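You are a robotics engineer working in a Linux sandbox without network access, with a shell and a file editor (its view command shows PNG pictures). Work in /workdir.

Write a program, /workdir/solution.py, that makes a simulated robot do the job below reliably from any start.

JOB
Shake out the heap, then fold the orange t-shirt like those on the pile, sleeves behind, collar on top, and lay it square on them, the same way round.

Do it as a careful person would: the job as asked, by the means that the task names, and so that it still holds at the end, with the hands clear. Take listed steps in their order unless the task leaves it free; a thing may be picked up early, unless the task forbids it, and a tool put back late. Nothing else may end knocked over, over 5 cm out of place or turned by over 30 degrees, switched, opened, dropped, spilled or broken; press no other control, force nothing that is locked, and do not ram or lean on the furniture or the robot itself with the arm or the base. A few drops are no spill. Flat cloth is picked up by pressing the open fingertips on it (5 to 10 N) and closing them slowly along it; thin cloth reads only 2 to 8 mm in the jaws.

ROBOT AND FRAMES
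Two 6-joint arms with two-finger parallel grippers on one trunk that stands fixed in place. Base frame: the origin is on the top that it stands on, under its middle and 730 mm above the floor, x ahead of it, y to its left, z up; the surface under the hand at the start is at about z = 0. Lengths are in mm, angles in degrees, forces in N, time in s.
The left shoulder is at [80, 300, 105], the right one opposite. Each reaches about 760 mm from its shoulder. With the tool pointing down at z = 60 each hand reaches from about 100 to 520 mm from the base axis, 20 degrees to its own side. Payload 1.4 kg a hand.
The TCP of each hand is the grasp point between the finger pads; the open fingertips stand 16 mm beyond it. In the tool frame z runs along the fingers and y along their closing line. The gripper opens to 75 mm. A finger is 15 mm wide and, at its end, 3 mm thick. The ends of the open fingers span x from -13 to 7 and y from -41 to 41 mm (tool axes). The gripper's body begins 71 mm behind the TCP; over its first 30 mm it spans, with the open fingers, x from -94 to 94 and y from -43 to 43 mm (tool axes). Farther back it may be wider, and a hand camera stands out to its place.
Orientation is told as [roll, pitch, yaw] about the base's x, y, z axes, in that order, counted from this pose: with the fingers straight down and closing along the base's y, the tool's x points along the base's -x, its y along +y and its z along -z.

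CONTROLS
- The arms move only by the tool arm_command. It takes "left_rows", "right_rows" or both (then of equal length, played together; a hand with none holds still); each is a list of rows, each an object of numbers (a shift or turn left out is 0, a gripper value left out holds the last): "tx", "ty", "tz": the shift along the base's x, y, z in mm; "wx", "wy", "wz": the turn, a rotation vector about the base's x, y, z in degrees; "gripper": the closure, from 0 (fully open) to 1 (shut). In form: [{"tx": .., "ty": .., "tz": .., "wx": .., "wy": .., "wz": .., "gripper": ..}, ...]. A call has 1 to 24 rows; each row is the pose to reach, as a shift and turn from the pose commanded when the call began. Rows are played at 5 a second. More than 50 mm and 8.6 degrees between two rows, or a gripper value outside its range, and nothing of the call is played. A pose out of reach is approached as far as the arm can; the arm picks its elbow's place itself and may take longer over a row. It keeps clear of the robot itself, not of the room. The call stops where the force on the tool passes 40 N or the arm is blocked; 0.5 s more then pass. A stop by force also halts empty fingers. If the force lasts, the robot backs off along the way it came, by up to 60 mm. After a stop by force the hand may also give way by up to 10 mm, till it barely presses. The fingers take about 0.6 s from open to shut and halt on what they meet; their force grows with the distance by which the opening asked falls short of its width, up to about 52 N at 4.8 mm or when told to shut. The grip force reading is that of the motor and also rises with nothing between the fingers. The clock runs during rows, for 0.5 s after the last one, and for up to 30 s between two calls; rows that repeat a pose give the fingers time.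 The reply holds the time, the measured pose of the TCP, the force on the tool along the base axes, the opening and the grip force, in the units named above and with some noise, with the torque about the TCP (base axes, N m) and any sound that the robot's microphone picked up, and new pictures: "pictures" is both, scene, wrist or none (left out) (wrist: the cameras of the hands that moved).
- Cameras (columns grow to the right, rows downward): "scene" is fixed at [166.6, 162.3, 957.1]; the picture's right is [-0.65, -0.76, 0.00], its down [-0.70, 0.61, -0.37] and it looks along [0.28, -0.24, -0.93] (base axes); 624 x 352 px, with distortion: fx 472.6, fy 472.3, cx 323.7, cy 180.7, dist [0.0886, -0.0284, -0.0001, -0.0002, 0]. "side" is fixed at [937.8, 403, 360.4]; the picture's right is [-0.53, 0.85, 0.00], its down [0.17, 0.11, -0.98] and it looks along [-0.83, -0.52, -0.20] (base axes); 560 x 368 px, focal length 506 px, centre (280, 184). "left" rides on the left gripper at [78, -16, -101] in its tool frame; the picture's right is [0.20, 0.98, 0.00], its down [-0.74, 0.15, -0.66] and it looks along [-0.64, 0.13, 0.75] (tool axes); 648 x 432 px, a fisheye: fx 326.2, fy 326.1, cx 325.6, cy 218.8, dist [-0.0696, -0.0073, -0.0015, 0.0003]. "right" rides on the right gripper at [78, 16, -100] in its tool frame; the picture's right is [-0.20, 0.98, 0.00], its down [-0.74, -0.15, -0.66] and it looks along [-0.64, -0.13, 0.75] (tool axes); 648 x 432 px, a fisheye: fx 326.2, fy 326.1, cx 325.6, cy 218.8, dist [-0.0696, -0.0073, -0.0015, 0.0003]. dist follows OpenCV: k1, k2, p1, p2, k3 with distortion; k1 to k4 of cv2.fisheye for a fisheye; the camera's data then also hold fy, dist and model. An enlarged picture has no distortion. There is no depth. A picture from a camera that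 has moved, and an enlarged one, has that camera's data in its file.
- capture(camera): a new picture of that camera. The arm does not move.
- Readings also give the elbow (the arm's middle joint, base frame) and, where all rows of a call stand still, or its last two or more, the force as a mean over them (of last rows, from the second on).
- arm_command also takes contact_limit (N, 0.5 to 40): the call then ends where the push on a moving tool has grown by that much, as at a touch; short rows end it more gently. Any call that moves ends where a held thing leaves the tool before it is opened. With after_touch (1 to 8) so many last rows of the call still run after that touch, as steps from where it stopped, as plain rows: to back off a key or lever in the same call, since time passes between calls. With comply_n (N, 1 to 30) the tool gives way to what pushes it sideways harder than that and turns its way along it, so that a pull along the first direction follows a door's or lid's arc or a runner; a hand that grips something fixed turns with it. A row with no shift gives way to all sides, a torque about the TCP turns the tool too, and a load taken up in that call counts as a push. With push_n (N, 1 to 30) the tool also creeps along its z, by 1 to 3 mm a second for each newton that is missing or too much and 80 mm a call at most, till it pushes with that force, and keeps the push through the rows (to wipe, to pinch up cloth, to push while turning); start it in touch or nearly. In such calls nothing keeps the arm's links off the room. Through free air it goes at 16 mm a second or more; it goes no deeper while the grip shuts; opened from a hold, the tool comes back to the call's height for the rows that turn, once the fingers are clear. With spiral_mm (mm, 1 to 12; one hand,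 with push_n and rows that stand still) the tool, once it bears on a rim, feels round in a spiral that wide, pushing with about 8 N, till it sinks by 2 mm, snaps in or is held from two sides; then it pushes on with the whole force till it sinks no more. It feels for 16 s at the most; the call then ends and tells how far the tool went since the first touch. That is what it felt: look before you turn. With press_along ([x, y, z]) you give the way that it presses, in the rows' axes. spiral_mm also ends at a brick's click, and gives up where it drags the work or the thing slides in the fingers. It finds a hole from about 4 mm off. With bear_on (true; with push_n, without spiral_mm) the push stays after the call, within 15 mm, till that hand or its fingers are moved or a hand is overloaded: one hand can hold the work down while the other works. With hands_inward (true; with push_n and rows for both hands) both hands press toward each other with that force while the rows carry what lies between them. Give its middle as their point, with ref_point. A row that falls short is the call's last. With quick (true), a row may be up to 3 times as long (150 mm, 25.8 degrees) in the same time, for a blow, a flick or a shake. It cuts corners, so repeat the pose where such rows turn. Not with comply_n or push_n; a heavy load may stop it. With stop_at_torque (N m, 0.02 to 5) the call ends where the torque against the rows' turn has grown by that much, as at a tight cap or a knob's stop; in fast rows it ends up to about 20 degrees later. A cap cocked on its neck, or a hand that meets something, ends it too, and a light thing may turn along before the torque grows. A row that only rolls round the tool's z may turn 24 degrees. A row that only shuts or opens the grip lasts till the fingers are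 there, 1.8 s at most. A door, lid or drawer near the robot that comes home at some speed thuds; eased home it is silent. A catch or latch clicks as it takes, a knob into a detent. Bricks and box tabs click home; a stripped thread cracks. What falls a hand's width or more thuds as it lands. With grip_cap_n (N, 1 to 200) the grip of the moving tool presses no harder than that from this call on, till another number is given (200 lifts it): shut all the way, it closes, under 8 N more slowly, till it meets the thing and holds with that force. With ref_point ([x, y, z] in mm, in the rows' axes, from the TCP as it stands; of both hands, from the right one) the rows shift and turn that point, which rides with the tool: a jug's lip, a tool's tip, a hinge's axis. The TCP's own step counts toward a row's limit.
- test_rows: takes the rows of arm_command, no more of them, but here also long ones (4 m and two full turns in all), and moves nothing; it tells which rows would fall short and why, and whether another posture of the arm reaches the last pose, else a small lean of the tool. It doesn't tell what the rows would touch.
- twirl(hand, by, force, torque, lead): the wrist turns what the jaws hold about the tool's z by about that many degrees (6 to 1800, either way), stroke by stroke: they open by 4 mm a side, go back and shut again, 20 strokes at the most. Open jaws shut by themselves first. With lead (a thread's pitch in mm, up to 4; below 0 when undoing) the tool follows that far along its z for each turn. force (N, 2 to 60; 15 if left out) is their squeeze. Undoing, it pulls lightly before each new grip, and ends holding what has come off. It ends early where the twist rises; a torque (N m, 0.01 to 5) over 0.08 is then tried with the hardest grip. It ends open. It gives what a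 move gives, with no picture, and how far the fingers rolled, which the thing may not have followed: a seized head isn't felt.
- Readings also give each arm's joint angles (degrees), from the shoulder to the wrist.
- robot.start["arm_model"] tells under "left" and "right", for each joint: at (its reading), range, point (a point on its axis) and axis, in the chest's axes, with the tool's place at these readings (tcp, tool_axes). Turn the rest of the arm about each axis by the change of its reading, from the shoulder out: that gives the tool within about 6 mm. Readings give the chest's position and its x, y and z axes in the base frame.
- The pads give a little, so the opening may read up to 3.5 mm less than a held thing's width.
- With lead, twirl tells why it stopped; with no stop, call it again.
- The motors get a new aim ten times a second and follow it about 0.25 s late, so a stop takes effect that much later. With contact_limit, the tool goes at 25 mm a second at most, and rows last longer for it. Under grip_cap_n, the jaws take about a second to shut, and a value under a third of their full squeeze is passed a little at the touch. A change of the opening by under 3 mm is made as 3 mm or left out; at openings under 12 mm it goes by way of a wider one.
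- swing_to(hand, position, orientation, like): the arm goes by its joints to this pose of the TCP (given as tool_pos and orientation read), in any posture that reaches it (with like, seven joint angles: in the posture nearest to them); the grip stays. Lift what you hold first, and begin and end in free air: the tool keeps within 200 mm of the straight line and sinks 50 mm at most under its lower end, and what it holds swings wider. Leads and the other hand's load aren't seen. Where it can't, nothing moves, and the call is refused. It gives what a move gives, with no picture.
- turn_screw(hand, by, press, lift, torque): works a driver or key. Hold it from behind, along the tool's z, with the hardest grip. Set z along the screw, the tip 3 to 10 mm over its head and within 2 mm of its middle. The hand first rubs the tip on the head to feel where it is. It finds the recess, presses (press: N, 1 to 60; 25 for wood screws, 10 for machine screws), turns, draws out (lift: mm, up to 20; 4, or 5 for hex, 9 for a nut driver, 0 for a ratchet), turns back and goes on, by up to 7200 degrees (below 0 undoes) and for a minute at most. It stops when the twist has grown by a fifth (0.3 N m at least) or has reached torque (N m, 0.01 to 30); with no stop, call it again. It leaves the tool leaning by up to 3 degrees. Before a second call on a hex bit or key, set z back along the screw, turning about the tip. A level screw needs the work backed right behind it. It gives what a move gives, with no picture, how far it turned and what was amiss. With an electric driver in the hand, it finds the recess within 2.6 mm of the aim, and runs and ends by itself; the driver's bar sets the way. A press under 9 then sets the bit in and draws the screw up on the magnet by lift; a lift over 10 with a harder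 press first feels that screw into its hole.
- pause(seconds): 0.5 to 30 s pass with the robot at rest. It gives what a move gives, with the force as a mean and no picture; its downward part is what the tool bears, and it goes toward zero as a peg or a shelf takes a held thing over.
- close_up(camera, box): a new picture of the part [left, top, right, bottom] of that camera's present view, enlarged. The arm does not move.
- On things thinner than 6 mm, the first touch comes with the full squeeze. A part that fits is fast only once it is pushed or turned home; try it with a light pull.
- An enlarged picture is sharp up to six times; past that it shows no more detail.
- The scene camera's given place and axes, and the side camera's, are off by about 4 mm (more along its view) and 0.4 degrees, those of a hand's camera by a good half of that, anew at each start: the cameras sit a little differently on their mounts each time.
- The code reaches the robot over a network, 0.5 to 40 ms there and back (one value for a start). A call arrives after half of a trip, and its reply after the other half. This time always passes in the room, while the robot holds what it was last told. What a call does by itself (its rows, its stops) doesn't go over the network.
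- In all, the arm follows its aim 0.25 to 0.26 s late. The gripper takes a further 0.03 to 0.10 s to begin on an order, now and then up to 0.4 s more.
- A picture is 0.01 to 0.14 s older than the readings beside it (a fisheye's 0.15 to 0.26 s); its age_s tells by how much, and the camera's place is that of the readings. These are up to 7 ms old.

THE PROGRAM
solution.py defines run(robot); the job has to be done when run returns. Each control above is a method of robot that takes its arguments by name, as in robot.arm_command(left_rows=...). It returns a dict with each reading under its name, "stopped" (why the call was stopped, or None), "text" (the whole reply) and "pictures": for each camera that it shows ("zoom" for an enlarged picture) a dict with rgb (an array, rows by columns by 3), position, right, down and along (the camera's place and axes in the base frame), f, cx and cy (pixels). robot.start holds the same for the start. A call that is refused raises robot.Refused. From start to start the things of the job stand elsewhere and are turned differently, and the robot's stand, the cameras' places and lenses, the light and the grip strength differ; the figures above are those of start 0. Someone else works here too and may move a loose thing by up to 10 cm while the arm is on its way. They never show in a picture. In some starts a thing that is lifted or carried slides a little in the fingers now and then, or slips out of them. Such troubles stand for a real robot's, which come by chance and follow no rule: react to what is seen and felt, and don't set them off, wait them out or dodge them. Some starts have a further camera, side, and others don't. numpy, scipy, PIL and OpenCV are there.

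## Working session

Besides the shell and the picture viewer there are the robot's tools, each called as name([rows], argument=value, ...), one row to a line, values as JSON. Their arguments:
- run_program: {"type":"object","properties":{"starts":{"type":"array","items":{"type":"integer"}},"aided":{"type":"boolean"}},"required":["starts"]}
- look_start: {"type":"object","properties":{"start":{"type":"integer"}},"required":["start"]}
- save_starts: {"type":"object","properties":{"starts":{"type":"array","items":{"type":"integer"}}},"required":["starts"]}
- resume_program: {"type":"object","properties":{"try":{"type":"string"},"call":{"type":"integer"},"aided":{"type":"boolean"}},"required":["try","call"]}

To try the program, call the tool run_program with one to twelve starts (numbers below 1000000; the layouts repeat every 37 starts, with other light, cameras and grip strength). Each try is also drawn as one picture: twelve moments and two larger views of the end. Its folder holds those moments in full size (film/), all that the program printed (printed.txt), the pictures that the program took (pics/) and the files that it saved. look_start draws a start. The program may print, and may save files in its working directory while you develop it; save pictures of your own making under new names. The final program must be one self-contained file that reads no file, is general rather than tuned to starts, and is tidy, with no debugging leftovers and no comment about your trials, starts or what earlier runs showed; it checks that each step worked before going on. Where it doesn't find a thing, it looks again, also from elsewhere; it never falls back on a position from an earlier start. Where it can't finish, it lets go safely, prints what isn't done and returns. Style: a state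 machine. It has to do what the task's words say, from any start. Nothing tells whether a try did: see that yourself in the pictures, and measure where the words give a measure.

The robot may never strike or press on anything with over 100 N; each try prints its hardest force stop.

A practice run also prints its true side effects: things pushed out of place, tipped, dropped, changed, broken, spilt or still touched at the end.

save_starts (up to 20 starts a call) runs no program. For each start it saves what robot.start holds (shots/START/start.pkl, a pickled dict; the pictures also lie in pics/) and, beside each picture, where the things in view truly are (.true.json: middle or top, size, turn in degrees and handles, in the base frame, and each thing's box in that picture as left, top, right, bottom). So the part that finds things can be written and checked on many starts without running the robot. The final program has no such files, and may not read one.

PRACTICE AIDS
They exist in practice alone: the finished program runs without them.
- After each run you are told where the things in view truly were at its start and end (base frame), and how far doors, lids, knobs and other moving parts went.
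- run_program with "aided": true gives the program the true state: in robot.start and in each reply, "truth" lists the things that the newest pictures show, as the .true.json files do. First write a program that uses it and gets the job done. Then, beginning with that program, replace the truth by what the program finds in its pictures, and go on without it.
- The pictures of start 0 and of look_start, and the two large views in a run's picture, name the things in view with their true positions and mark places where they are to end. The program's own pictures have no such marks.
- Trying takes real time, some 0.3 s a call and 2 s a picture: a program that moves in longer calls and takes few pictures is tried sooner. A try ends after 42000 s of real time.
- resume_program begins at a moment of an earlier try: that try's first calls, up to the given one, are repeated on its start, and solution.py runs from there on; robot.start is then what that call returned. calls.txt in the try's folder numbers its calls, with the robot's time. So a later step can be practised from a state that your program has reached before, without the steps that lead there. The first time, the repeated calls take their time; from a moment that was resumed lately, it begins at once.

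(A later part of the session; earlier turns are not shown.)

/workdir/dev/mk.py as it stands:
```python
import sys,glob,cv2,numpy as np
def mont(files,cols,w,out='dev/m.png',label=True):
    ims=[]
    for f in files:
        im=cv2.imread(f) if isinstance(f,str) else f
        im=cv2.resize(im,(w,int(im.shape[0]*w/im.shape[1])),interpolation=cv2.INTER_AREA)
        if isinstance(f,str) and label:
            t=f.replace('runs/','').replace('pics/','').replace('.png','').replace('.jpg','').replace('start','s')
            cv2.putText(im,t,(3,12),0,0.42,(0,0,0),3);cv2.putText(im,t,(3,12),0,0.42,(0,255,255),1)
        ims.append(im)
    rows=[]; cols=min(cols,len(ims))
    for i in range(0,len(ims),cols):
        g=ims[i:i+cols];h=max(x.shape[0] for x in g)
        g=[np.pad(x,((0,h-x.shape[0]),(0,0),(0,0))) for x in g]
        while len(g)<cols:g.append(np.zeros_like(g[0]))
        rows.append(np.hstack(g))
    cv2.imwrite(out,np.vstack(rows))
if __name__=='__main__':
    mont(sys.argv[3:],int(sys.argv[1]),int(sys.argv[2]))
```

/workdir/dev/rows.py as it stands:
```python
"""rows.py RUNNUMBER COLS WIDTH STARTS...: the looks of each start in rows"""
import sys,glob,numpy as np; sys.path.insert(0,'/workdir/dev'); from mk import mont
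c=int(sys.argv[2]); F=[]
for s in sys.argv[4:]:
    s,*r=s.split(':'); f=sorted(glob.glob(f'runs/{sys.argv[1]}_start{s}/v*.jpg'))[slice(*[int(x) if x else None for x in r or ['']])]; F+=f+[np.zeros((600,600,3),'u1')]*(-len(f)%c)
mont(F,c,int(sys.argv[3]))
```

View /workdir/dev/m.png

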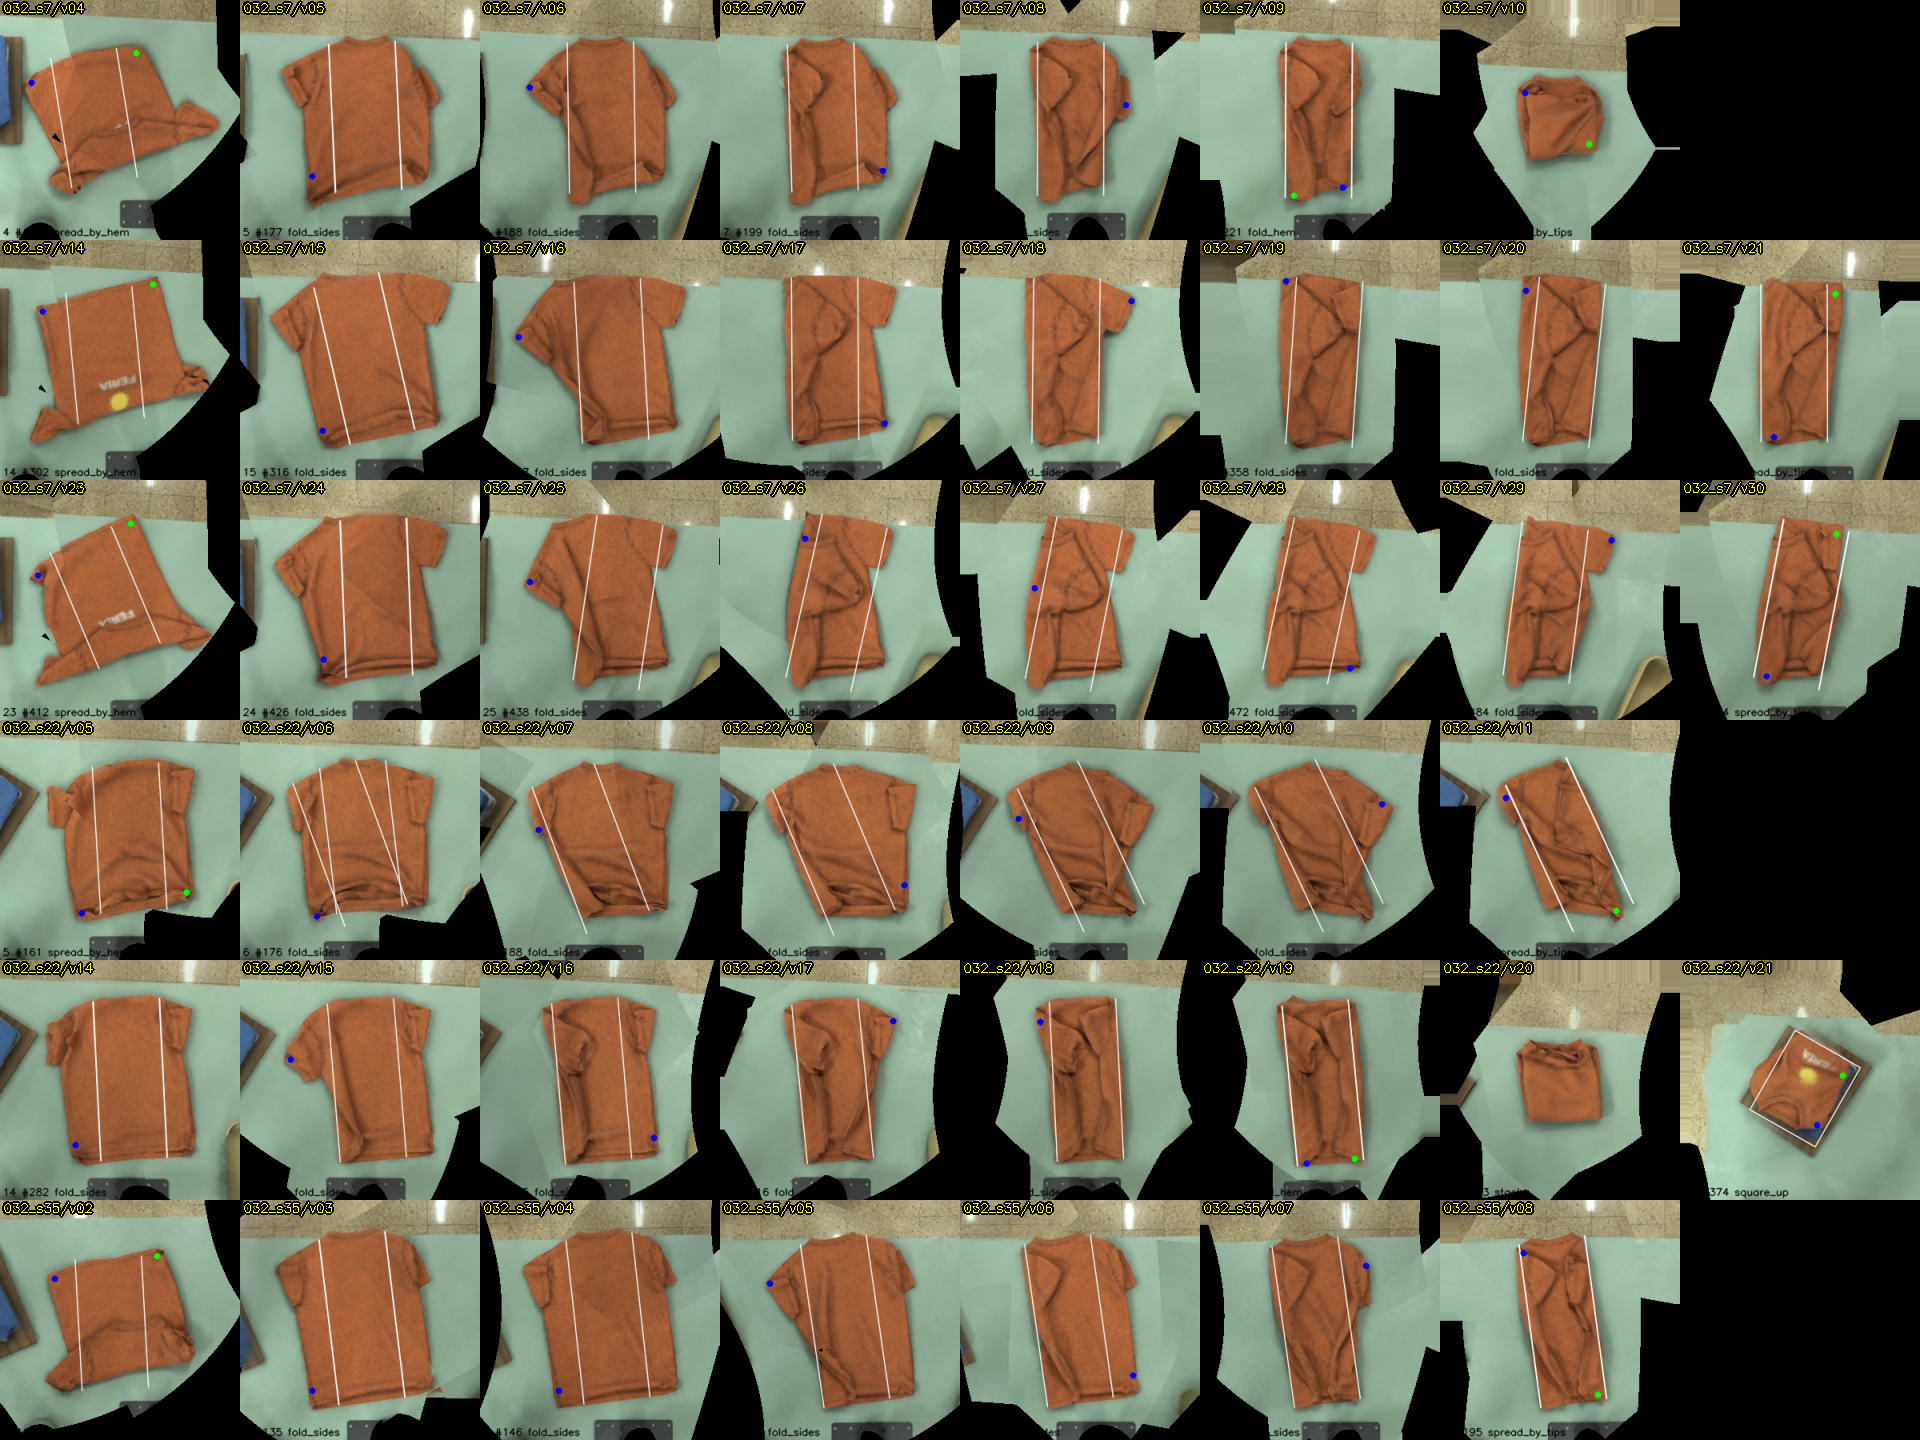

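```bash
cd /workdir; python3 dev/rows.py 032 8 240 6:7:13 6:24:32 25:13:20 32:7:12 35:17:25 32:24:30; grep -B3 -A3 "LOOK 8 " runs/032_start35/log.txt | cut -c1-220
```

```text
STATE fold_sides -> FOLD_HEM call 195 t 312 real 2276 cpu 0.2
BODY [145, -266] 8 len 412 k 2.5 [82, 85, 86, 85, 98, 96, 95] [82, 79, 86, 87, 87, 84, 83]
STATE fold_hem -> SHAKE_OUT call 195 t 312 real 2277 cpu 0.3
LOOK 8 8 #195 spread_by_tips  call 195 area 72176 {'own_corners': [[161, -299, 31], [155, -253, 26], [489, -200, 16], [494, -261, 22]], 'neck': [557, -211, 2], 'top_z': 44, 'lies_open': 0.51}
PINCH [('l', (-75, -40, 0), (-75, 0, 0), 16.0), ('r', (-90, 20, 0), (-60, 0, 0), 22.5)]
  #196 t=318.2 (+6.6, 24 rows, real 2300) l [521, -125, 19] F[-3, 3, 0] w45.4 r [168, -332, 24] F[1, 1, 1] w44.7  
  #197 t=321.4 (+3.2, 13 rows, real 2351) l [522, -133, 12] F[1, -2, 8] w3.1 r [169, -329, 20] F[2, 0, 5] w4.7  
```

View /workdir/dev/m.png

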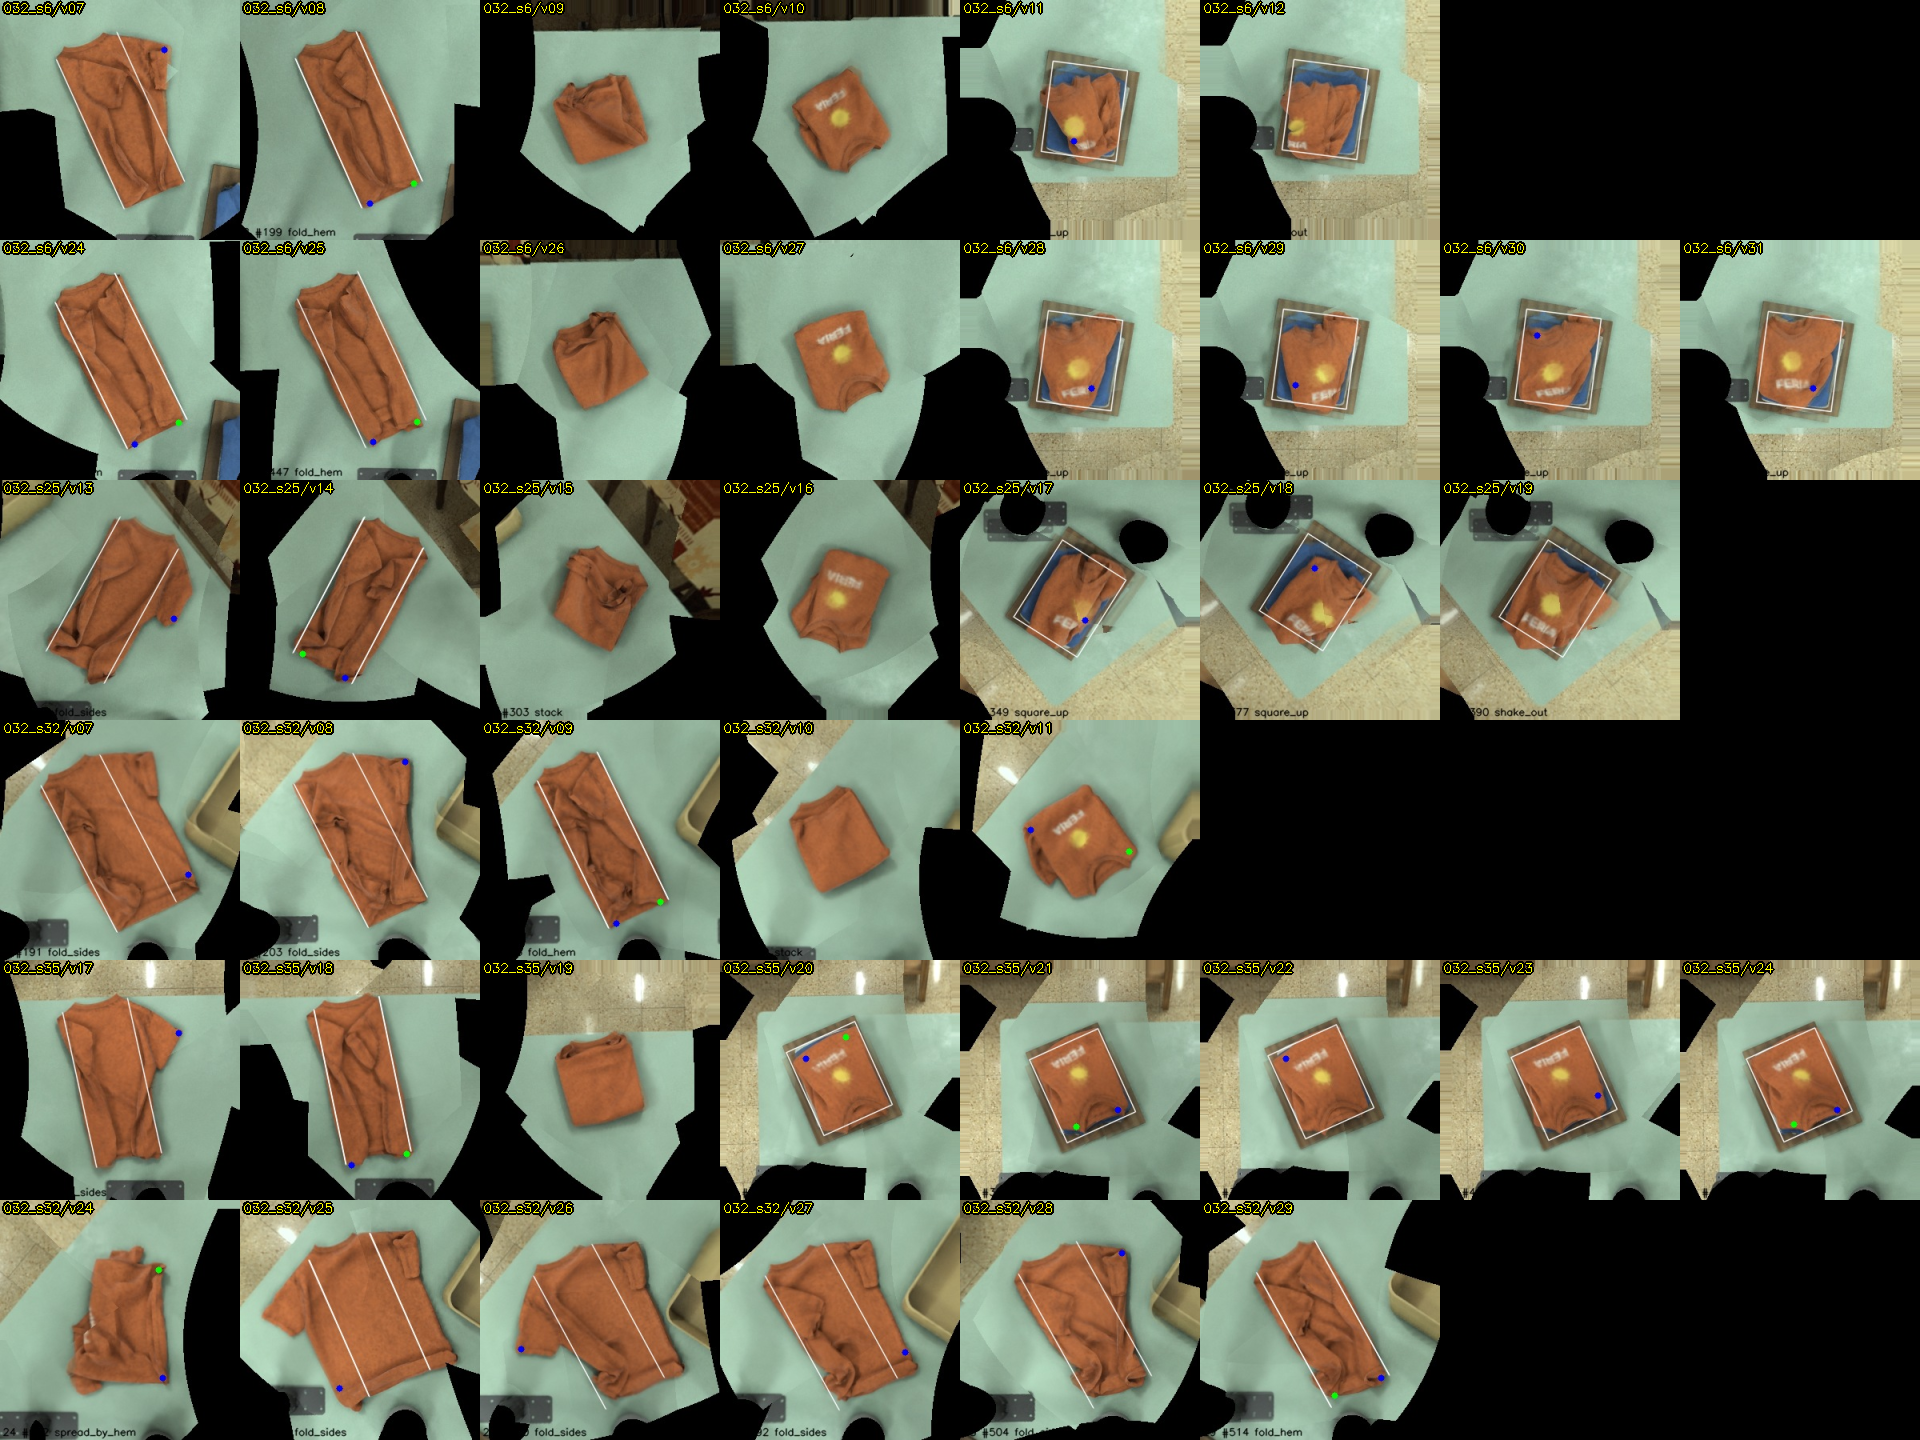

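```bash
cd /workdir; ls -lt runs | head -70 | awk '{print $6,$7,$8,$9}' | tr '\n' ';'; echo; cat dev/h1.py; cat dev/build.py
```

```text
   ;Jan 4 08:32 032_start25;Jan 4 08:32 032_start4;Jan 4 08:32 032_start11;Jan 4 08:31 032_start13;Jan 4 08:31 032_start22;Jan 4 08:31 032_start15;Jan 4 08:31 032_start6;Jan 4 08:31 032_start7;Jan 4 08:30 032_start32;Jan 4 08:30 032_start18;Jan 4 08:24 032_start0;Jan 4 07:55 032_start35;Jan 4 05:51 031_start34;Jan 4 05:51 031_start32;Jan 4 05:51 031_start36;Jan 4 05:51 031_start43;Jan 4 05:51 031_start41;Jan 4 05:51 031_start62;Jan 4 05:49 030_start11;Jan 4 05:49 030_start17;Jan 4 05:49 030_start29;Jan 4 05:49 030_start30;Jan 4 05:49 030_start27;Jan 4 05:49 030_start15;Jan 4 05:49 030_start13;Jan 4 05:49 030_start26;Jan 4 05:49 030_start24;Jan 4 05:49 030_start19;Jan 4 05:49 030_start23;Jan 4 05:49 030_start21;Jan 4 05:44 029_start31;Jan 4 05:25 028_start31;Jan 4 05:04 027_start31;Jan 4 04:34 026_start0;Jan 4 04:32 026_start7;Jan 4 04:32 026_start18;Jan 4 04:32 026_start12;Jan 4 04:32 026_start35;Jan 4 04:31 026_start22;Jan 4 04:29 026_start10;Jan 4 04:29 026_start16;Jan 4 04:28 026_start8;Jan 4 04:28 026_start28;Jan 4 04:24 026_start2;Jan 4 04:21 026_start9;Jan 4 03:05 025_start31;Jan 4 02:33 024_start31;Jan 4 02:17 023_start0;Jan 4 02:16 023_start1;Jan 4 02:16 023_start31;Jan 4 02:16 023_start2;Jan 4 02:07 022_start31;Jan 4 02:05 021_start31;Jan 4 02:02 020_start31;Jan 4 01:29 019_start0;Jan 4 01:28 019_start5;Jan 4 01:27 019_start1;Jan 4 01:27 019_start2;Jan 4 01:27 019_start3;Jan 4 01:27 019_start33;Jan 4 01:27 019_start8;Jan 4 01:24 019_start7;Jan 4 01:19 019_start20;Jan 4 01:15 019_start12;Jan 4 01:07 019_start31;Jan 4 00:36 019_start14;Jan 3 23:51 018_start31;Jan 3 23:45 017_start31;Jan 3 23:41 016_start31;
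def main(robot):
    rig = Rig(robot); rig.arms = NOMINAL; rng = np.random.default_rng(int(abs(robot.start['left_tool_pos'][0]) * 1000 + abs(robot.start['right_tool_pos'][2]) * 77777))
    def test(seq):
        steps = [(dict(zip(HANDS, p)), rig.opening) for p in seq]
        return robot.r.test_rows(**{h + '_rows': [dict(zip(ROW_NAMES, r)) for r in rig.rows(h, steps).tolist()] for h in HANDS})
    rig.stay(3, dict.fromkeys(HANDS, 45.)); rig.flush()
    q0 = np.array([rig.aim[h] for h in HANDS]); n = 200000; arm = NOMINAL['left']
    P = rng.uniform([-100, -350, 5], [600, 500, 500], (n, 3)); P[::2, 2] = rng.uniform(5, 100, n // 2)
    A = turn(2, rng.uniform(-180, 180, n)) @ Rotation.from_rotvec(rng.normal(0, [22, 32, 0], (n, 3)), degrees=True).as_matrix() @ FINGERS_DOWN
    Q = arm.joints(P, A); ok = ~np.isnan(Q[:, 0]); Q, P = Q[ok], P[ok]; g = arm.own_gap(arm.balls(Q)); free = np.where((g > 45) & (P[:, 0] > 80) & (P[:, 1] < 350))[0]; bad = np.where((g < -20) & (g > -45) & ((P[:, 0] > 40) | (P[:, 1] > 100)))[0]
    out = []; t0 = time.time()
    while time.time() - t0 < 520:
        i = rng.choice(free)
        if rng.random() < 0.6:
            c = rng.choice(free, 12); k = c[np.abs(norm(P[c] * [1, -1, 1] - P[i]) - rng.uniform(60, 250)).argmin()]; B = np.array([Q[i], Q[k]])
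            if not -60 < rig.gaps(B[None])[0, 4] < -20: continue
            As = B + rng.normal(0, [14, 16, 20, 20, 15, 15], (60, 2, 6))
        else:
            B = np.array([Q[rng.choice(bad)], [-40, 25, 75, 80, 90, 0]]); As = B + rng.normal(0, [[14, 16, 20, 20, 15, 15], [0] * 6], (60, 2, 6))
            if rng.random() < .5: B, As = B[::-1], As[:, ::-1]
        As = As[((As > JOINT_LOW) & (As < JOINT_HIGH)).all((1, 2))]
        if not len(As): continue
        As = As[rig.gaps(As)[:, 2:].min(1) > 48]
        As = [a for a in As[:5] if rig.gaps(np.linspace(q0, a, 20))[:, 2:].min() > 30]
        if not As: continue
        way = np.linspace(As[0], B, 100); gg = rig.gaps(way)[:, 2:].min(1); b = np.argmax(gg < -19); a = np.argmax(gg < 48)
        seq = np.concatenate([np.linspace(q0, As[0], 7)[1:], np.linspace(way[a], way[b], 18)])
        try: r = test(seq); out.append((seq, r['text']))
        except Exception as e: pass
    pickle.dump(out, open('coll.pkl', 'wb')); log(len(out))
"""build.py EXPERIMENT [RUN whose survey is embedded]"""
import sys,glob,pickle,zlib,base64,numpy as np
src=''.join(open(f).read() for f in sorted(glob.glob('/workdir/dev/src/*.py')))
if len(sys.argv)>1: src+=open('/workdir/dev/hook.py').read()+''.join(open(f'/workdir/dev/{e}.py').read() for e in sys.argv[1].split(','))
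if len(sys.argv)>2:
    S=pickle.load(open(f'/workdir/runs/{sys.argv[2]}/survey.pkl','rb')); L=lambda v:np.asarray(v).tolist()
    D=dict(pictures={h:{k:L(v) for k,v in S['start']['pictures'][h].items() if k!='rgb'} for h in('left','right')},truth=S['truth'],pose={k:L(v) for k,v in S['start'].items() if k.endswith(('tool_pos','orientation'))},errors={h:L(e) for h,e in S['errors'].items()},colour={h:L(e) for h,e in S['colour'].items()},
        table={k:np.clip(v,-200,200).astype('i2').tobytes() for k,v in S['table'].items()})
    src+='STATE = %r\n'%base64.b85encode(zlib.compress(pickle.dumps(D,4),9))
open('/workdir/solution.py','w').write(src.rstrip('\n')+'\n')
```

```bash
cd /workdir; cat dev/gl.py dev/g4.py dev/g5.py dev/g6.py; ls runs/027_start31 runs/028_start31 runs/029_start31; python3 dev/mk.py 7 270 runs/025_start31/v*.jpg runs/027_start31/v*.jpg runs/028_start31/v*.jpg runs/029_start31/v*.jpg
```

```text
def job_of(robot, pile, body=None, around=None):
    rig, eyes, table, hands = resumed(robot); j = Job.__new__(Job); r0 = robot.start
    j.__init__(robot); j.rig, j.eyes, j.table, j.hands = rig, eyes, table, hands
    j.pile = Frame(np.array(pile[:2], float), pile[2])
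    if body:
        f = Frame(np.array(body[:2], float), body[2]); j.around = f.place([[0, 100], [0, -100], [420, 100], [420, -100]]); j.body = trace_body(j.look(5.), f); j.tucks = 1
    return j
def end_at(s, f, v, way):
    L = f.local(s.outline); sel = abs(L[:, 1] - v) < 4; return s.outline[sel][(way * L[sel, 0]).argmax()]
def carry_snap(robot, hands, plan, cuts, pace):
    hands.pinch(plan)
    for a, b in zip([3] + cuts, cuts + [-3]):
        hands.advance(plan, slice(a, b), pace); hands.check_hold(plan); snap(robot, ('side',))
    log('WIDTHS', [hands.rig.width(h) for h in plan]); hands.let_go(plan)
def final(robot, j):
    inspect_pile(j.eyes, j.pile); snap(robot)
GOALS = np.array([[105, 83], [105, -83], [-89, -88], [-89, 88]], float)
def corners_of(k, pile):
    L = pile.local(k.sight.outline); return L[(L @ (CORNERS * [[1, 1], [1, 1], [.6, 1], [.6, 1]]).T).argmax(0)]
def tug(robot, j, k):
    C = corners_of(k, j.pile); lack = np.maximum((GOALS - C) * CORNERS, 0); i = norm(lack).argmax(); log('NOTE corners', R0(C), 'lack', R0(norm(lack)))
    if norm(lack[i]) < 12: return False
    pull = GOALS[i] - C[i]; a = C[i] - CORNERS[i] * [14, 14]
    way = at_height(j.pile.place(np.linspace(a, a + pull + 4 * unit(pull), 5)), PILE_TOP + np.array([4, 16, 20, 18, 12]))
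    d = j.pile.bearing + angle(pull)
    j.hands.make(j.hands.plan_either(Stroke(way, d, 30., opening=44., wipe=at_height(15 * heading(d), 3.))), CREEP); return True
def main(robot):
    j = job_of(robot, (431, 249, 1.2)); f = Frame(np.array([324., -131.]), 18.); j.around = f.place([[0, 100], [0, -100], [230, 100], [230, -100]])
    p = trace_packet(j.look(10.), f)
    carry_snap(robot, j.hands, plan_lone_stack(j.hands, p, j.pile), [6, 8, 17, 20], 34.)
    for n in range(6):
        k = inspect_pile(j.eyes, j.pile); snap(robot, ('side',))
        if n == 5 or not tug(robot, j, k): break
def flip_on_table(robot, j):
    global PILE_TOP
    f = Frame(np.array([324., -131.]), 18.); j.around = f.place([[0, 100], [0, -100], [230, 100], [230, -100]])
    p = trace_packet(j.look(10.), f); T = Frame(np.array([350., -70.]), 5.)
    PILE_TOP = 0.; plan = plan_stack(j.hands, p, T); PILE_TOP = 50.
    j.make(plan, CARRYING); j.around = T.place(CORNERS * FOLDED_HALF)
    return trace_packet(j.look(10.), Frame(T.place([110, 0]), 185.))
def spread_open(hands, plan, i, newtons, top=75.):
    for n, w in enumerate(np.r_[0, 0, np.linspace(15, top, 7), top]):
        hands.rig.lead({h: [r.arm.pressing(r.postures[i], newtons + n % 2)] for h, r in plan.items()}, CREEP, {h: w for h in plan})
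    hands.rig.flush()
def main(robot):
    j = job_of(robot, (431, 249, 1.2)); p = flip_on_table(robot, j); H = j.hands; log('NOTE flipped at call', robot.n)
    pt = p.frame.place([30, 0]); L = p.length - 22
    raised, laid = carrying_ends(pt, p.frame.bearing, L, Frame(j.pile.place([-5, 0]), j.pile.bearing)); laid[-1, 2] = PILE_TOP + 8
    way = np.vstack([raised, np.linspace(raised[-1], laid[0], 4)[1:-1], laid])
    plan = H.plan({'left': Stroke(way, np.interp(np.arange(16), [5, 8], [p.frame.bearing - 90, j.pile.bearing + 90]), 5., opening=75.)})
    H.misses = 1; H.pinch(plan); snap(robot, ('side',))
    for a, b in ((3, 6), (6, 8), (8, 12), (12, 15), (15, -3)):
        H.advance(plan, slice(a, b), 30.); H.check_hold(plan); snap(robot, ('side',))
    spread_open(H, plan, -4, 8.); H.advance(plan, slice(-3, None), GENTLE)
    inspect_pile(j.eyes, j.pile); snap(robot, ('side',))
    for u in (0, -60):
        plan = H.plan({'left': Stroke(at_height(j.pile.place([[u, 0]]), PILE_TOP + 6.), j.pile.bearing + 90., 5., opening=0.)})
        H.rig.travel({'left': plan['left'].postures[0]}); H.advance(plan, slice(1, 3), GENTLE); spread_open(H, plan, 2, 5.); H.advance(plan, slice(-3, None), GENTLE)
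        inspect_pile(j.eyes, j.pile); snap(robot, ('side',))
def zoom(robot):
    cv2.imwrite('p%02d_z.jpg' % NSNAP[0], robot.close_up(camera='side', box=[370, 245, 560, 368])['pictures']['zoom']['rgb'][..., ::-1]); NSNAP[0] += 1
def lone(robot, j, p, inset):
    H = j.hands; pt = p.frame.place([inset, 0]); L = p.length - inset + 8
    raised, laid = carrying_ends(pt, p.frame.bearing, L, Frame(j.pile.place([112 - inset - 0.39 * L, 0]), j.pile.bearing)); laid[-1, 2] = PILE_TOP + 8
    way = np.vstack([raised, np.linspace(raised[-1], laid[0], 4)[1:-1], laid])
    plan = H.plan({'left': Stroke(way, np.interp(np.arange(16), [5, 8], [p.frame.bearing - 90, j.pile.bearing + 90]), 5., opening=75.)})
    H.misses = 1; H.pinch(plan); H.misses = 0
    for a, b in ((3, 12), (12, -3)):
        H.advance(plan, slice(a, b), 36.); H.check_hold(plan); snap(robot, ('side',))
    spread_open(H, plan, -4, 8.); H.advance(plan, slice(-3, None), GENTLE)
def main(robot):
    j = job_of(robot, (431, 249, 1.2)); p = flip_on_table(robot, j); lone(robot, j, p, 45.)
    for n in range(5):
        k = inspect_pile(j.eyes, j.pile); zoom(robot)
        if n == 4 or not tug(robot, j, k): break
runs/027_start31:
calls.txt
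film
film.png
log.txt
look00.pkl
look01.pkl
look02.pkl
look03.pkl
look04.pkl
look05.pkl
look06.pkl
p00_side.jpg
p01_side.jpg
p02_side.jpg
p03_side.jpg
p04_side.jpg
p05_side.jpg
p06_side.jpg
p07_side.jpg
p08_side.jpg
p09_side.jpg
p10_side.jpg
pics
printed.txt
solution.py
v00.jpg
v01.jpg
v02.jpg
v03.jpg
v04.jpg
v05.jpg
v06.jpg

runs/028_start31:
calls.txt
film
film.png
log.txt
look00.pkl
look01.pkl
look02.pkl
look03.pkl
look04.pkl
p00_side.jpg
p01_side.jpg
p02_side.jpg
p03_side.jpg
p04_side.jpg
p05_side.jpg
p06_side.jpg
p07_side.jpg
p08_side.jpg
pics
printed.txt
solution.py
v00.jpg
v01.jpg
v02.jpg
v03.jpg
v04.jpg

runs/029_start31:
calls.txt
film
film.png
log.txt
look00.pkl
look01.pkl
look02.pkl
look03.pkl
look04.pkl
look05.pkl
look06.pkl
p00_side.jpg
p01_side.jpg
p02_z.jpg
p03_z.jpg
p04_z.jpg
p05_z.jpg
p06_z.jpg
pics
printed.txt
solution.py
v00.jpg
v01.jpg
v02.jpg
v03.jpg
v04.jpg
v05.jpg
v06.jpg
```

View /workdir/dev/m.png

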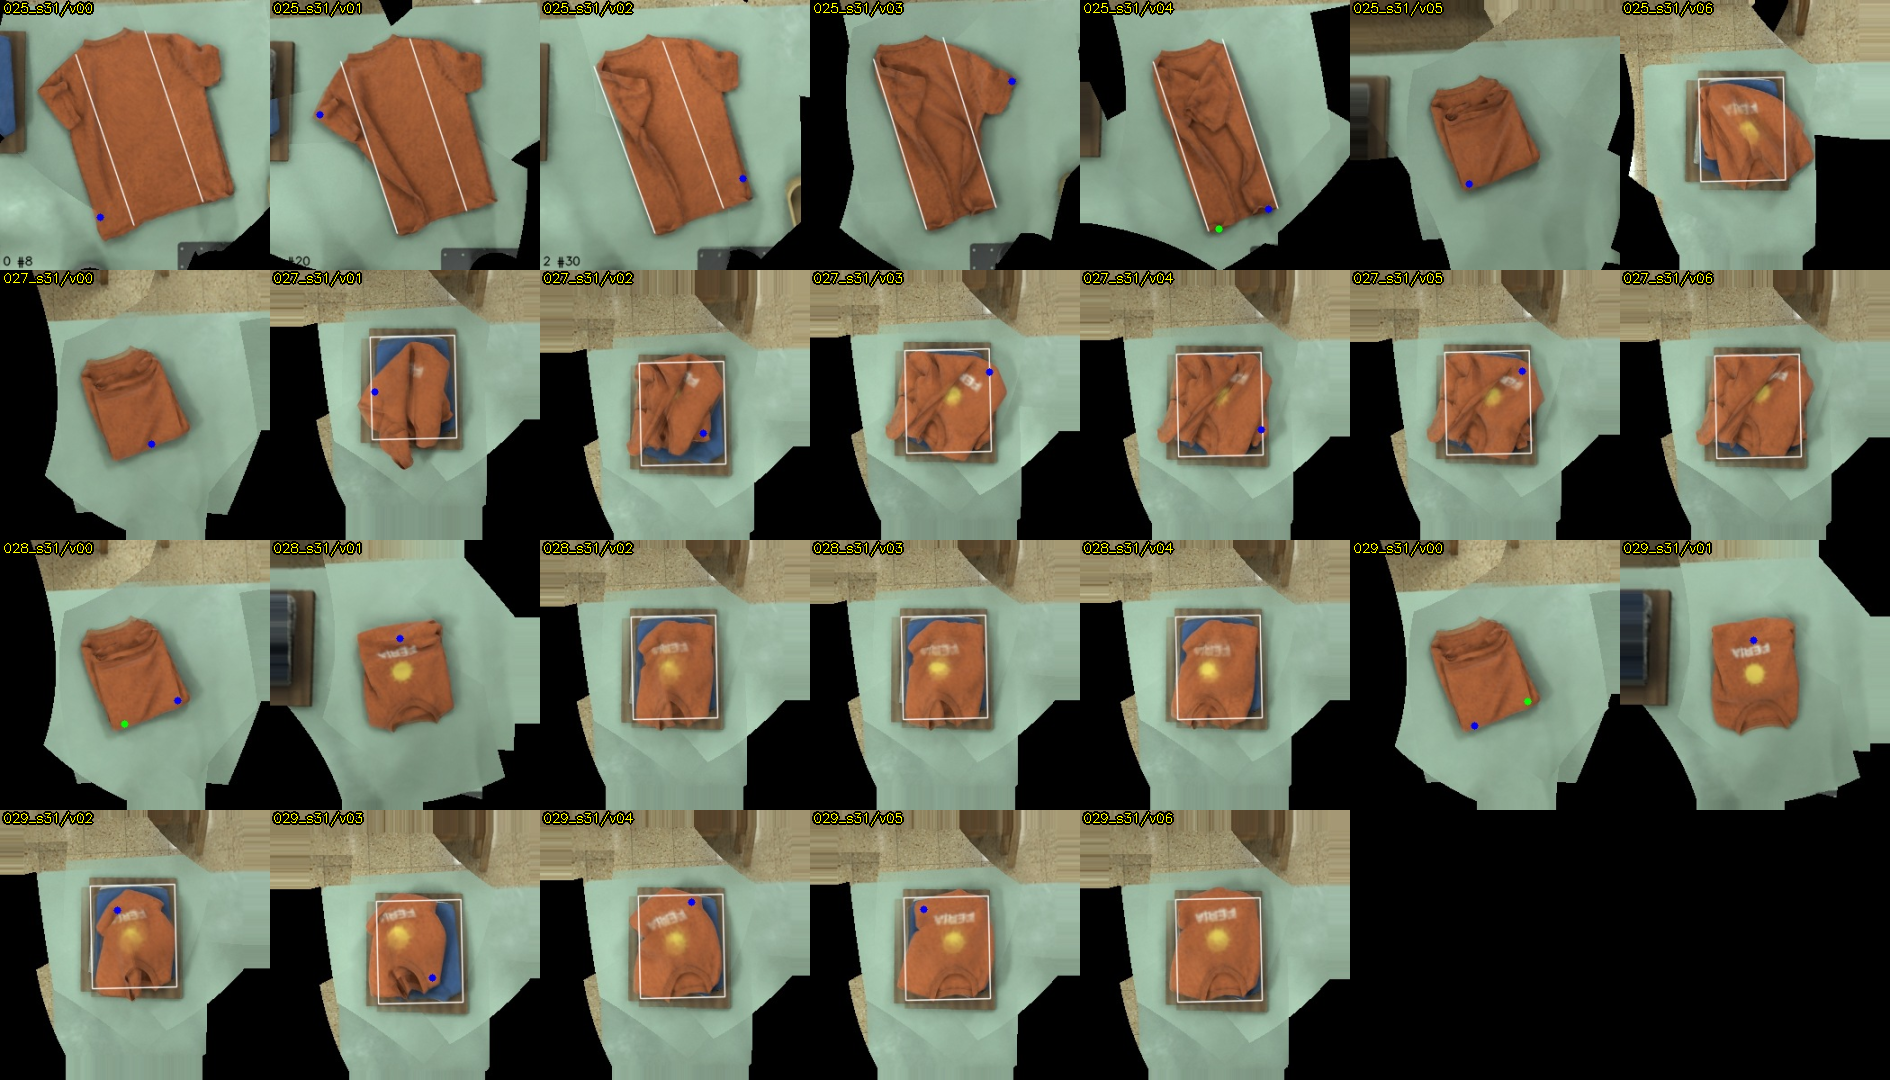

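```bash
cd /workdir; for s in 0 11 15 18 22 25 35; do echo == $s; grep "out of reach" runs/032_start$s/log.txt | grep -v SETBACK | sed -E "s/'[^']*stops so far[^']*'//; s/\(\+[^)]*\)//" | cut -c1-420 | head -14; done
```

```text
== 0
  #287 t=506.1  l [489, 18, 223] F[2, -1, 1] w51.8 r [149, -410, 442] F[0, 0, 1] w51.4  ODD ['right hand out of reach, approached as far as the arm can: row 6 (row 6: joint 4 at its end (1 is at the shoulder); short by 54.0 mm and 11.0 degrees)']
== 11
  #87 t=101.0  l [199, -242, 155] F[0, -1, 1] w45.0 r [390, -264, 133] F[-2, 0, -2] w45.4  ODD ['left hand out of reach, approached as far as the arm can: row 14 (row 14: the arm would meet the other arm; short by 12.0 mm and 1.0 degrees)']
  #88 t=104.0  l [203, -248, 126] F[0, 3, -1] w40.1 r [391, -264, 108] F[0, -1, 0] w40.1  ODD ['left hand out of reach, approached as far as the arm can: row 9 (row 9: the arm would meet the other arm; short by 13.0 mm and 0.0 degrees)']
  #379 t=665.5  l [194, 336, 440] F[0, 0, 1] w45.4 r [440, -487, 219] F[-3, 0, -3] w45.2  ODD ['left hand out of reach, approached as far as the arm can: row 6 (row 6: joint 4 at its end (1 is at the shoulder); short by 58.0 mm and 12.0 degrees)']
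  #494 t=890.9  l [139, -226, 48] F[0, 3, 10] w44.5 r [167, -335, 22] F[2, -2, 8] w44.5  ODD ["left hand out of reach, approached as far as the arm can: row 17 (row 17: the arm would meet the robot's body; short by 5.0 mm and 1.0 degrees)"]
  #506 t=918.6  l [130, -218, 48] F[-1, 3, 10] w44.8 r [164, -326, 21] F[3, -2, 14] w45.2  ODD ["left hand out of reach, approached as far as the arm can: row 16 (row 16: the arm would meet the robot's body; short by 15.0 mm and 3.0 degrees)"]
  #518 t=945.7  l [137, -223, 45] F[-1, 3, 11] w44.5 r [176, -333, 19] F[2, -5, 20] w44.5  ODD ["left hand out of reach, approached as far as the arm can: row 1 (row 1: the arm would meet the robot's body; short by 6.0 mm and 1.0 degrees)"]
== 15
  #244 t=396.6  l [381, 121, 116] F[-3, 1, -1] w45.5 r [441, -152, 120] F[0, 1, 0] w45.2  ODD ['right hand out of reach, approached as far as the arm can: row 3 (row 3: joint 4 at its end (1 is at the shoulder); short by 11.0 mm and 14.0 degrees)', ]
== 18
  #388 t=716.3  l [178, -14, 136] F[0, -1, 1] w45.1 r [450, 24, 141] F[-5, -2, -2] w44.8  ODD ['left hand out of reach, approached as far as the arm can: row 12 (row 12: the arm would meet the other arm; short by 5.0 mm and 0.0 degrees)']
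  #389 t=718.5  l [176, -13, 134] F[0, 1, 0] w0.0 r [451, 24, 125] F[2, 2, 1] w0.0  ODD ['left hand out of reach, approached as far as the arm can: row 1 (row 1: the arm would meet the other arm; short by 10.0 mm and 6.0 degrees)']
== 22
  #89 t=101.3  l [241, -237, 172] F[0, 1, -2] w7.2 r [434, -278, 208] F[-2, -1, -1] w5.2  ODD ['left hand out of reach, approached as far as the arm can: row 5 (row 5: the arm would meet the other arm; short by 49.0 mm and 6.0 degrees)']
  #419 t=755.9  l [428, -59, 508] F[2, -2, 1] w5.6 r [542, -276, 500] F[0, 0, -1] w3.1  ODD ["right hand out of reach, approached as far as the arm can: row 2 (row 2: the arm can't take that pose from this posture; short by 6.0 mm and 0.0 degrees)"]
  #523 t=977.6  l [203, -97, 66] F[2, -1, 1] w45.4 r [461, -110, 79] F[3, 2, 1] w45.4  ODD ['right hand out of reach, approached as far as the arm can: row 4 (row 4: the arm would meet the other arm; short by 23.0 mm and 5.0 degrees)']
  #549 t=1033.6  l [138, -201, 31] F[0, 1, 9] w45.3 r [213, -432, 17] F[0, 3, 10] w44.5  ODD ["left hand out of reach, approached as far as the arm can: row 13 (row 13: the arm would meet the robot's body; short by 4.0 mm and 1.0 degrees)"]
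== 25
  #356 t=662.8  l [205, 302, 426] F[1, 0, 0] w0.0 r [103, -125, 500] F[0, 0, -2] w0.0  ODD ['left hand out of reach, approached as far as the arm can: row 10 (row 10: joint 4 at its end (1 is at the shoulder); short by 31.0 mm and 9.0 degrees)']
  #360 t=669.9  l [204, 276, 431] F[1, 0, -1] w0.0 r [63, -111, 466] F[-1, 0, -3] w0.0  ODD ["left hand out of reach, approached as far as the arm can: row 10 (row 10: the arm can't take that pose from this posture; short by 43.0 mm and 14.0 degrees)"]
  #364 t=676.4  l [154, 194, 439] F[0, 0, -2] w0.0 r [200, -199, 484] F[0, 0, 3] w0.0  ODD ["left hand out of reach, approached as far as the arm can: row 9 (row 9: the arm can't take that pose from this posture; short by 29.0 mm and 10.0 degrees)"]
  #368 t=682.9  l [178, 224, 437] F[0, 1, -1] w0.0 r [163, -190, 445] F[0, 1, 2] w0.0  ODD ['left hand out of reach, approached as far as the arm can: row 9 (row 9: joint 4 at its end (1 is at the shoulder); short by 10.0 mm and 3.0 degrees)']
  #507 t=972.4  l [438, -19, 142] F[2, -2, 1] w45.2 r [168, 22, 135] F[1, 3, 0] w44.8  ODD ['left hand out of reach, approached as far as the arm can: row 9 (row 9: the arm would meet the other arm; short by 4.0 mm and 0.0 degrees)']
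  #508 t=975.2  l [438, -16, 166] F[-3, 2, -2] w39.9 r [165, 20, 133] F[-1, 0, 0] w39.9  ODD ['right hand out of reach, approached as far as the arm can: row 9 (row 9: the arm would meet the other arm; short by 19.0 mm and 0.0 degrees)']
  #515 t=984.6  l [500, 68, 140] F[-4, 2, -3] w45.2 r [172, 28, 142] F[0, -1, 0] w44.8  ODD ['left hand out of reach, approached as far as the arm can: row 8 (row 8: the arm would meet the other arm; short by 3.0 mm and 0.0 degrees)']
  #516 t=988.1  l [501, 71, 151] F[-3, 1, -1] w39.9 r [172, 27, 153] F[-1, -1, 0] w39.9  ODD ['left hand out of reach, approached as far as the arm can: row 9 (row 9: the arm would meet the other arm; short by 10.0 mm and 0.0 degrees)']
  #524 t=1001.6  l [503, 73, 132] F[-4, 1, -2] w45.2 r [175, 33, 103] F[1, 1, 1] w45.2  ODD ['left hand out of reach, approached as far as the arm can: row 10 (row 10: the arm would meet the other arm; short by 32.0 mm and 4.0 degrees)']
== 35
  #264 t=460.5  l [238, 162, 420] F[1, 1, 0] w0.0 r [189, -233, 438] F[0, 1, 2] w0.0  ODD ['right hand out of reach, approached as far as the arm can: row 7 (row 7: joint 4 at its end (1 is at the shoulder); short by 12.0 mm and 3.0 degrees)']
```

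```bash
cd /workdir; grep -B8 -A3 "STOPPED.*force" runs/032_start11/log.txt | sed -E "s/'[^']*stops so far[^']*'//" | cut -c1-480; echo; grep -B3 -A1 "STOPPED.*force" runs/032_start15/log.txt | sed -E "s/'[^']*stops so far[^']*'//" | cut -c1-420; head -c 1500 runs/032_start11/calls.txt
```

```text
  #537 t=987.7 (+2.1, 7 rows, real 6412) l [95, 8, 82] F[0, 0, -2] w26.8 r [255, -452, 115] F[0, 0, -1] w27.6  
  #538 t=990.5 (+2.8, 11 rows, real 6418) l [518, 125, 282] F[-4, 0, -1] w0.0 r [176, -506, 325] F[0, 0, 0] w0.0  
  #540 t=993.1 (+2.6, 10 rows, real 6421) l [330, 499, 281] F[0, 0, -1] w0.0 r [329, -265, 328] F[1, 0, 0] w0.0  
  #541 t=994.9 (+1.8, 6 rows, real 6422) l [171, 543, 281] F[1, 1, 0] w0.0 r [273, -104, 347] F[0, 0, 2] w0.0  
  #543 t=997.6 (+2.7, 11 rows, real 6425) l [171, 542, 281] F[1, 1, 0] w0.0 r [254, -109, 203] F[0, 0, 0] w0.0  
  #544 t=999.8 (+2.2, 8 rows, real 6427) l [171, 542, 281] F[0, 1, 1] w0.0 r [300, -76, 215] F[-1, 0, 0] w0.0  
LOOK 33 33 #545 spread_by_tips  call 545 area 68348 {'own_corners': [[219, -436, 2], [384, -191, 7], [109, 11, 2], [338, -198, 17]], 'neck': [165, -7, 3], 'top_z': 38, 'lies_open': 0.46}
PINCH [('l', (15, -30, 0), (15, 0, 0), 6.9), ('r', (0, 0, 0), (0, 0, 0), 3.9)]
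  #546 t=1004.3 (+4.5, 18 rows, real 6438) l [344, -169, 44] F[0, 1, 0] w45.2 r [233, -432, 59] F[0, 0, 0] w45.2 STOPPED stopped in row 17 (left hand): the force on the tool passed its limit at 101 N (the readings are from after the stop); the commanded pose is now the measured one ODD [, 'stopped in row 17 (left hand): the force on the tool passed its limit at 101 N (the readings are from after the stop); the commanded pose is now the measured one']
SETBACK spread_by_tips a move ended early: stopped in row 17 (left hand): the force on the tool passed its limit at 101 N (the readings are from after the stop); the commanded pose is now the measured one
SETBACK shake_out a move ended early: stopped in row 17 (left hand): the force on the tool passed its limit at 101 N (the readings are from after the stop); the commanded pose is now the measured one
  #547 t=1007.1 (+2.8, 8 rows, real 6466) l [346, -164, 167] F[1, -2, 0] w39.7 r [233, -432, 154] F[0, 1, -2] w40.5  ODD []

  #218 t=348.5 (+0.7, 1 rows, real 2670) l [145, -164, 13] F[-1, 0, 0] w0.7 r [162, -296, 22] F[0, -1, 1] w3.0  
SETBACK fold_hem a hand is empty
  #219 t=351.1 (+2.6, 5 rows, real 2710) l [140, -164, 16] F[0, 0, 3] w39.6 r [154, -299, 26] F[0, -1, 6] w39.6  
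  #220 t=353.8 (+2.7, 16 rows, real 2743) l [403, 154, 209] F[1, -6, 1] w1.0 r [316, -134, 262] F[1, 5, -1] w1.7 STOPPED stopped in row 11 (left hand): the force on the tool passed its limit at 44 N (the readings are from after the stop); the commanded pose is now the measured one ODD [, 'stopped in row 11 (left hand): the force on the tool passed its limit at 44 N (the readings are from after the stop); the commande
SETBACK fold_hem a move ended early: stopped in row 11 (left hand): the force on the tool passed its limit at 44 N (the readings are from after the stop); the commanded pose is now the measured one
--
  #340 t=590.9 (+7.3, 24 rows, real 4432) l [162, -72, 22] F[0, 2, 7] w44.6 r [196, -366, 18] F[-1, 1, 12] w44.6  ODD []
  #341 t=592.8 (+1.9, 6 rows, real 4456) l [165, -69, 22] F[1, -2, 8] w3.0 r [207, -367, 18] F[0, 1, 10] w6.3  ODD []
  #342 t=593.7 (+0.9, 1 rows, real 4470) l [164, -70, 24] F[1, -2, 2] w3.0 r [207, -368, 18] F[1, 1, 4] w3.6  ODD []
  #343 t=595.9 (+2.2, 24 rows, real 4514) l [334, -22, 287] F[-2, 1, -2] w3.0 r [228, -286, 293] F[0, 0, 0] w3.6 STOPPED stopped in row 9 (right hand): the force on the tool passed its limit at 40 N (the readings are from after the stop); the commanded pose is now the measured one ODD [, 'stopped in row 9 (right hand): the force on the tool passed its limit at 40 N (the readings are from after the stop); the commande
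SETBACK turn_face_down a move ended early: stopped in row 9 (right hand): the force on the tool passed its limit at 40 N (the readings are from after the stop); the commanded pose is now the measured one
1 3.1 s arm_command
2 3.1 s capture
3 5.0 s arm_command
4 5.1 s capture
5 6.4 s arm_command
6 6.5 s capture
7 7.8 s arm_command
8 7.8 s capture
9 10.0 s arm_command
10 10.0 s capture
11 11.6 s arm_command
12 11.6 s capture
13 14.3 s arm_command
14 16.3 s arm_command
15 16.3 s capture
16 19.1 s arm_command
17 19.1 s capture
18 20.7 s arm_command
19 20.7 s capture
20 22.6 s arm_command
21 22.7 s capture
22 24.8 s arm_command
23 24.9 s capture
24 26.4 s arm_command
25 26.4 s capture
26 28.6 s arm_command
27 28.6 s capture
28 30.4 s arm_command
29 30.4 s capture
30 32.2 s arm_command
31 32.2 s capture
32 34.6 s arm_command
33 34.6 s capture
34 36.0 s arm_command
35 36.0 s capture
36 39.2 s arm_command
37 40.5 s arm_command
38 40.5 s capture
39 42.5 s arm_command
40 42.5 s capture
41 43.9 s arm_command
42 43.9 s capture
43 45.3 s arm_command
44 45.3 s capture
45 47.5 s arm_command
46 47.5 s capture
47 49.0 s arm_command
48 49.1 s capture
49 52.0 s arm_command
50 54.0 s arm_command
51 54.0 s capture
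52 56.8 s arm_command
53 56.8 s capture
54 58.3 s arm_command
55 58.4 s capture
56 60.1 s arm_command
57 60.1 s capture
58 62.3 s arm_command
59 62.3 s capture
60 63.9 s arm_command
61 63.9 s capture
62 66.1 s arm_command
63 66.1 s capture
64 67.9 s arm_command
65 67.9 s capture
66 69.7 s arm_command
67 69.7 s capture
68 72.0 s arm_command
69 72.1 s capture
70 73.4 s arm_command
71 73.5 s capture
72 77.6 s arm_command
73 79.0 s arm_command
74 79.0 s capture
75 81.8 s arm_command
76 83.6
```

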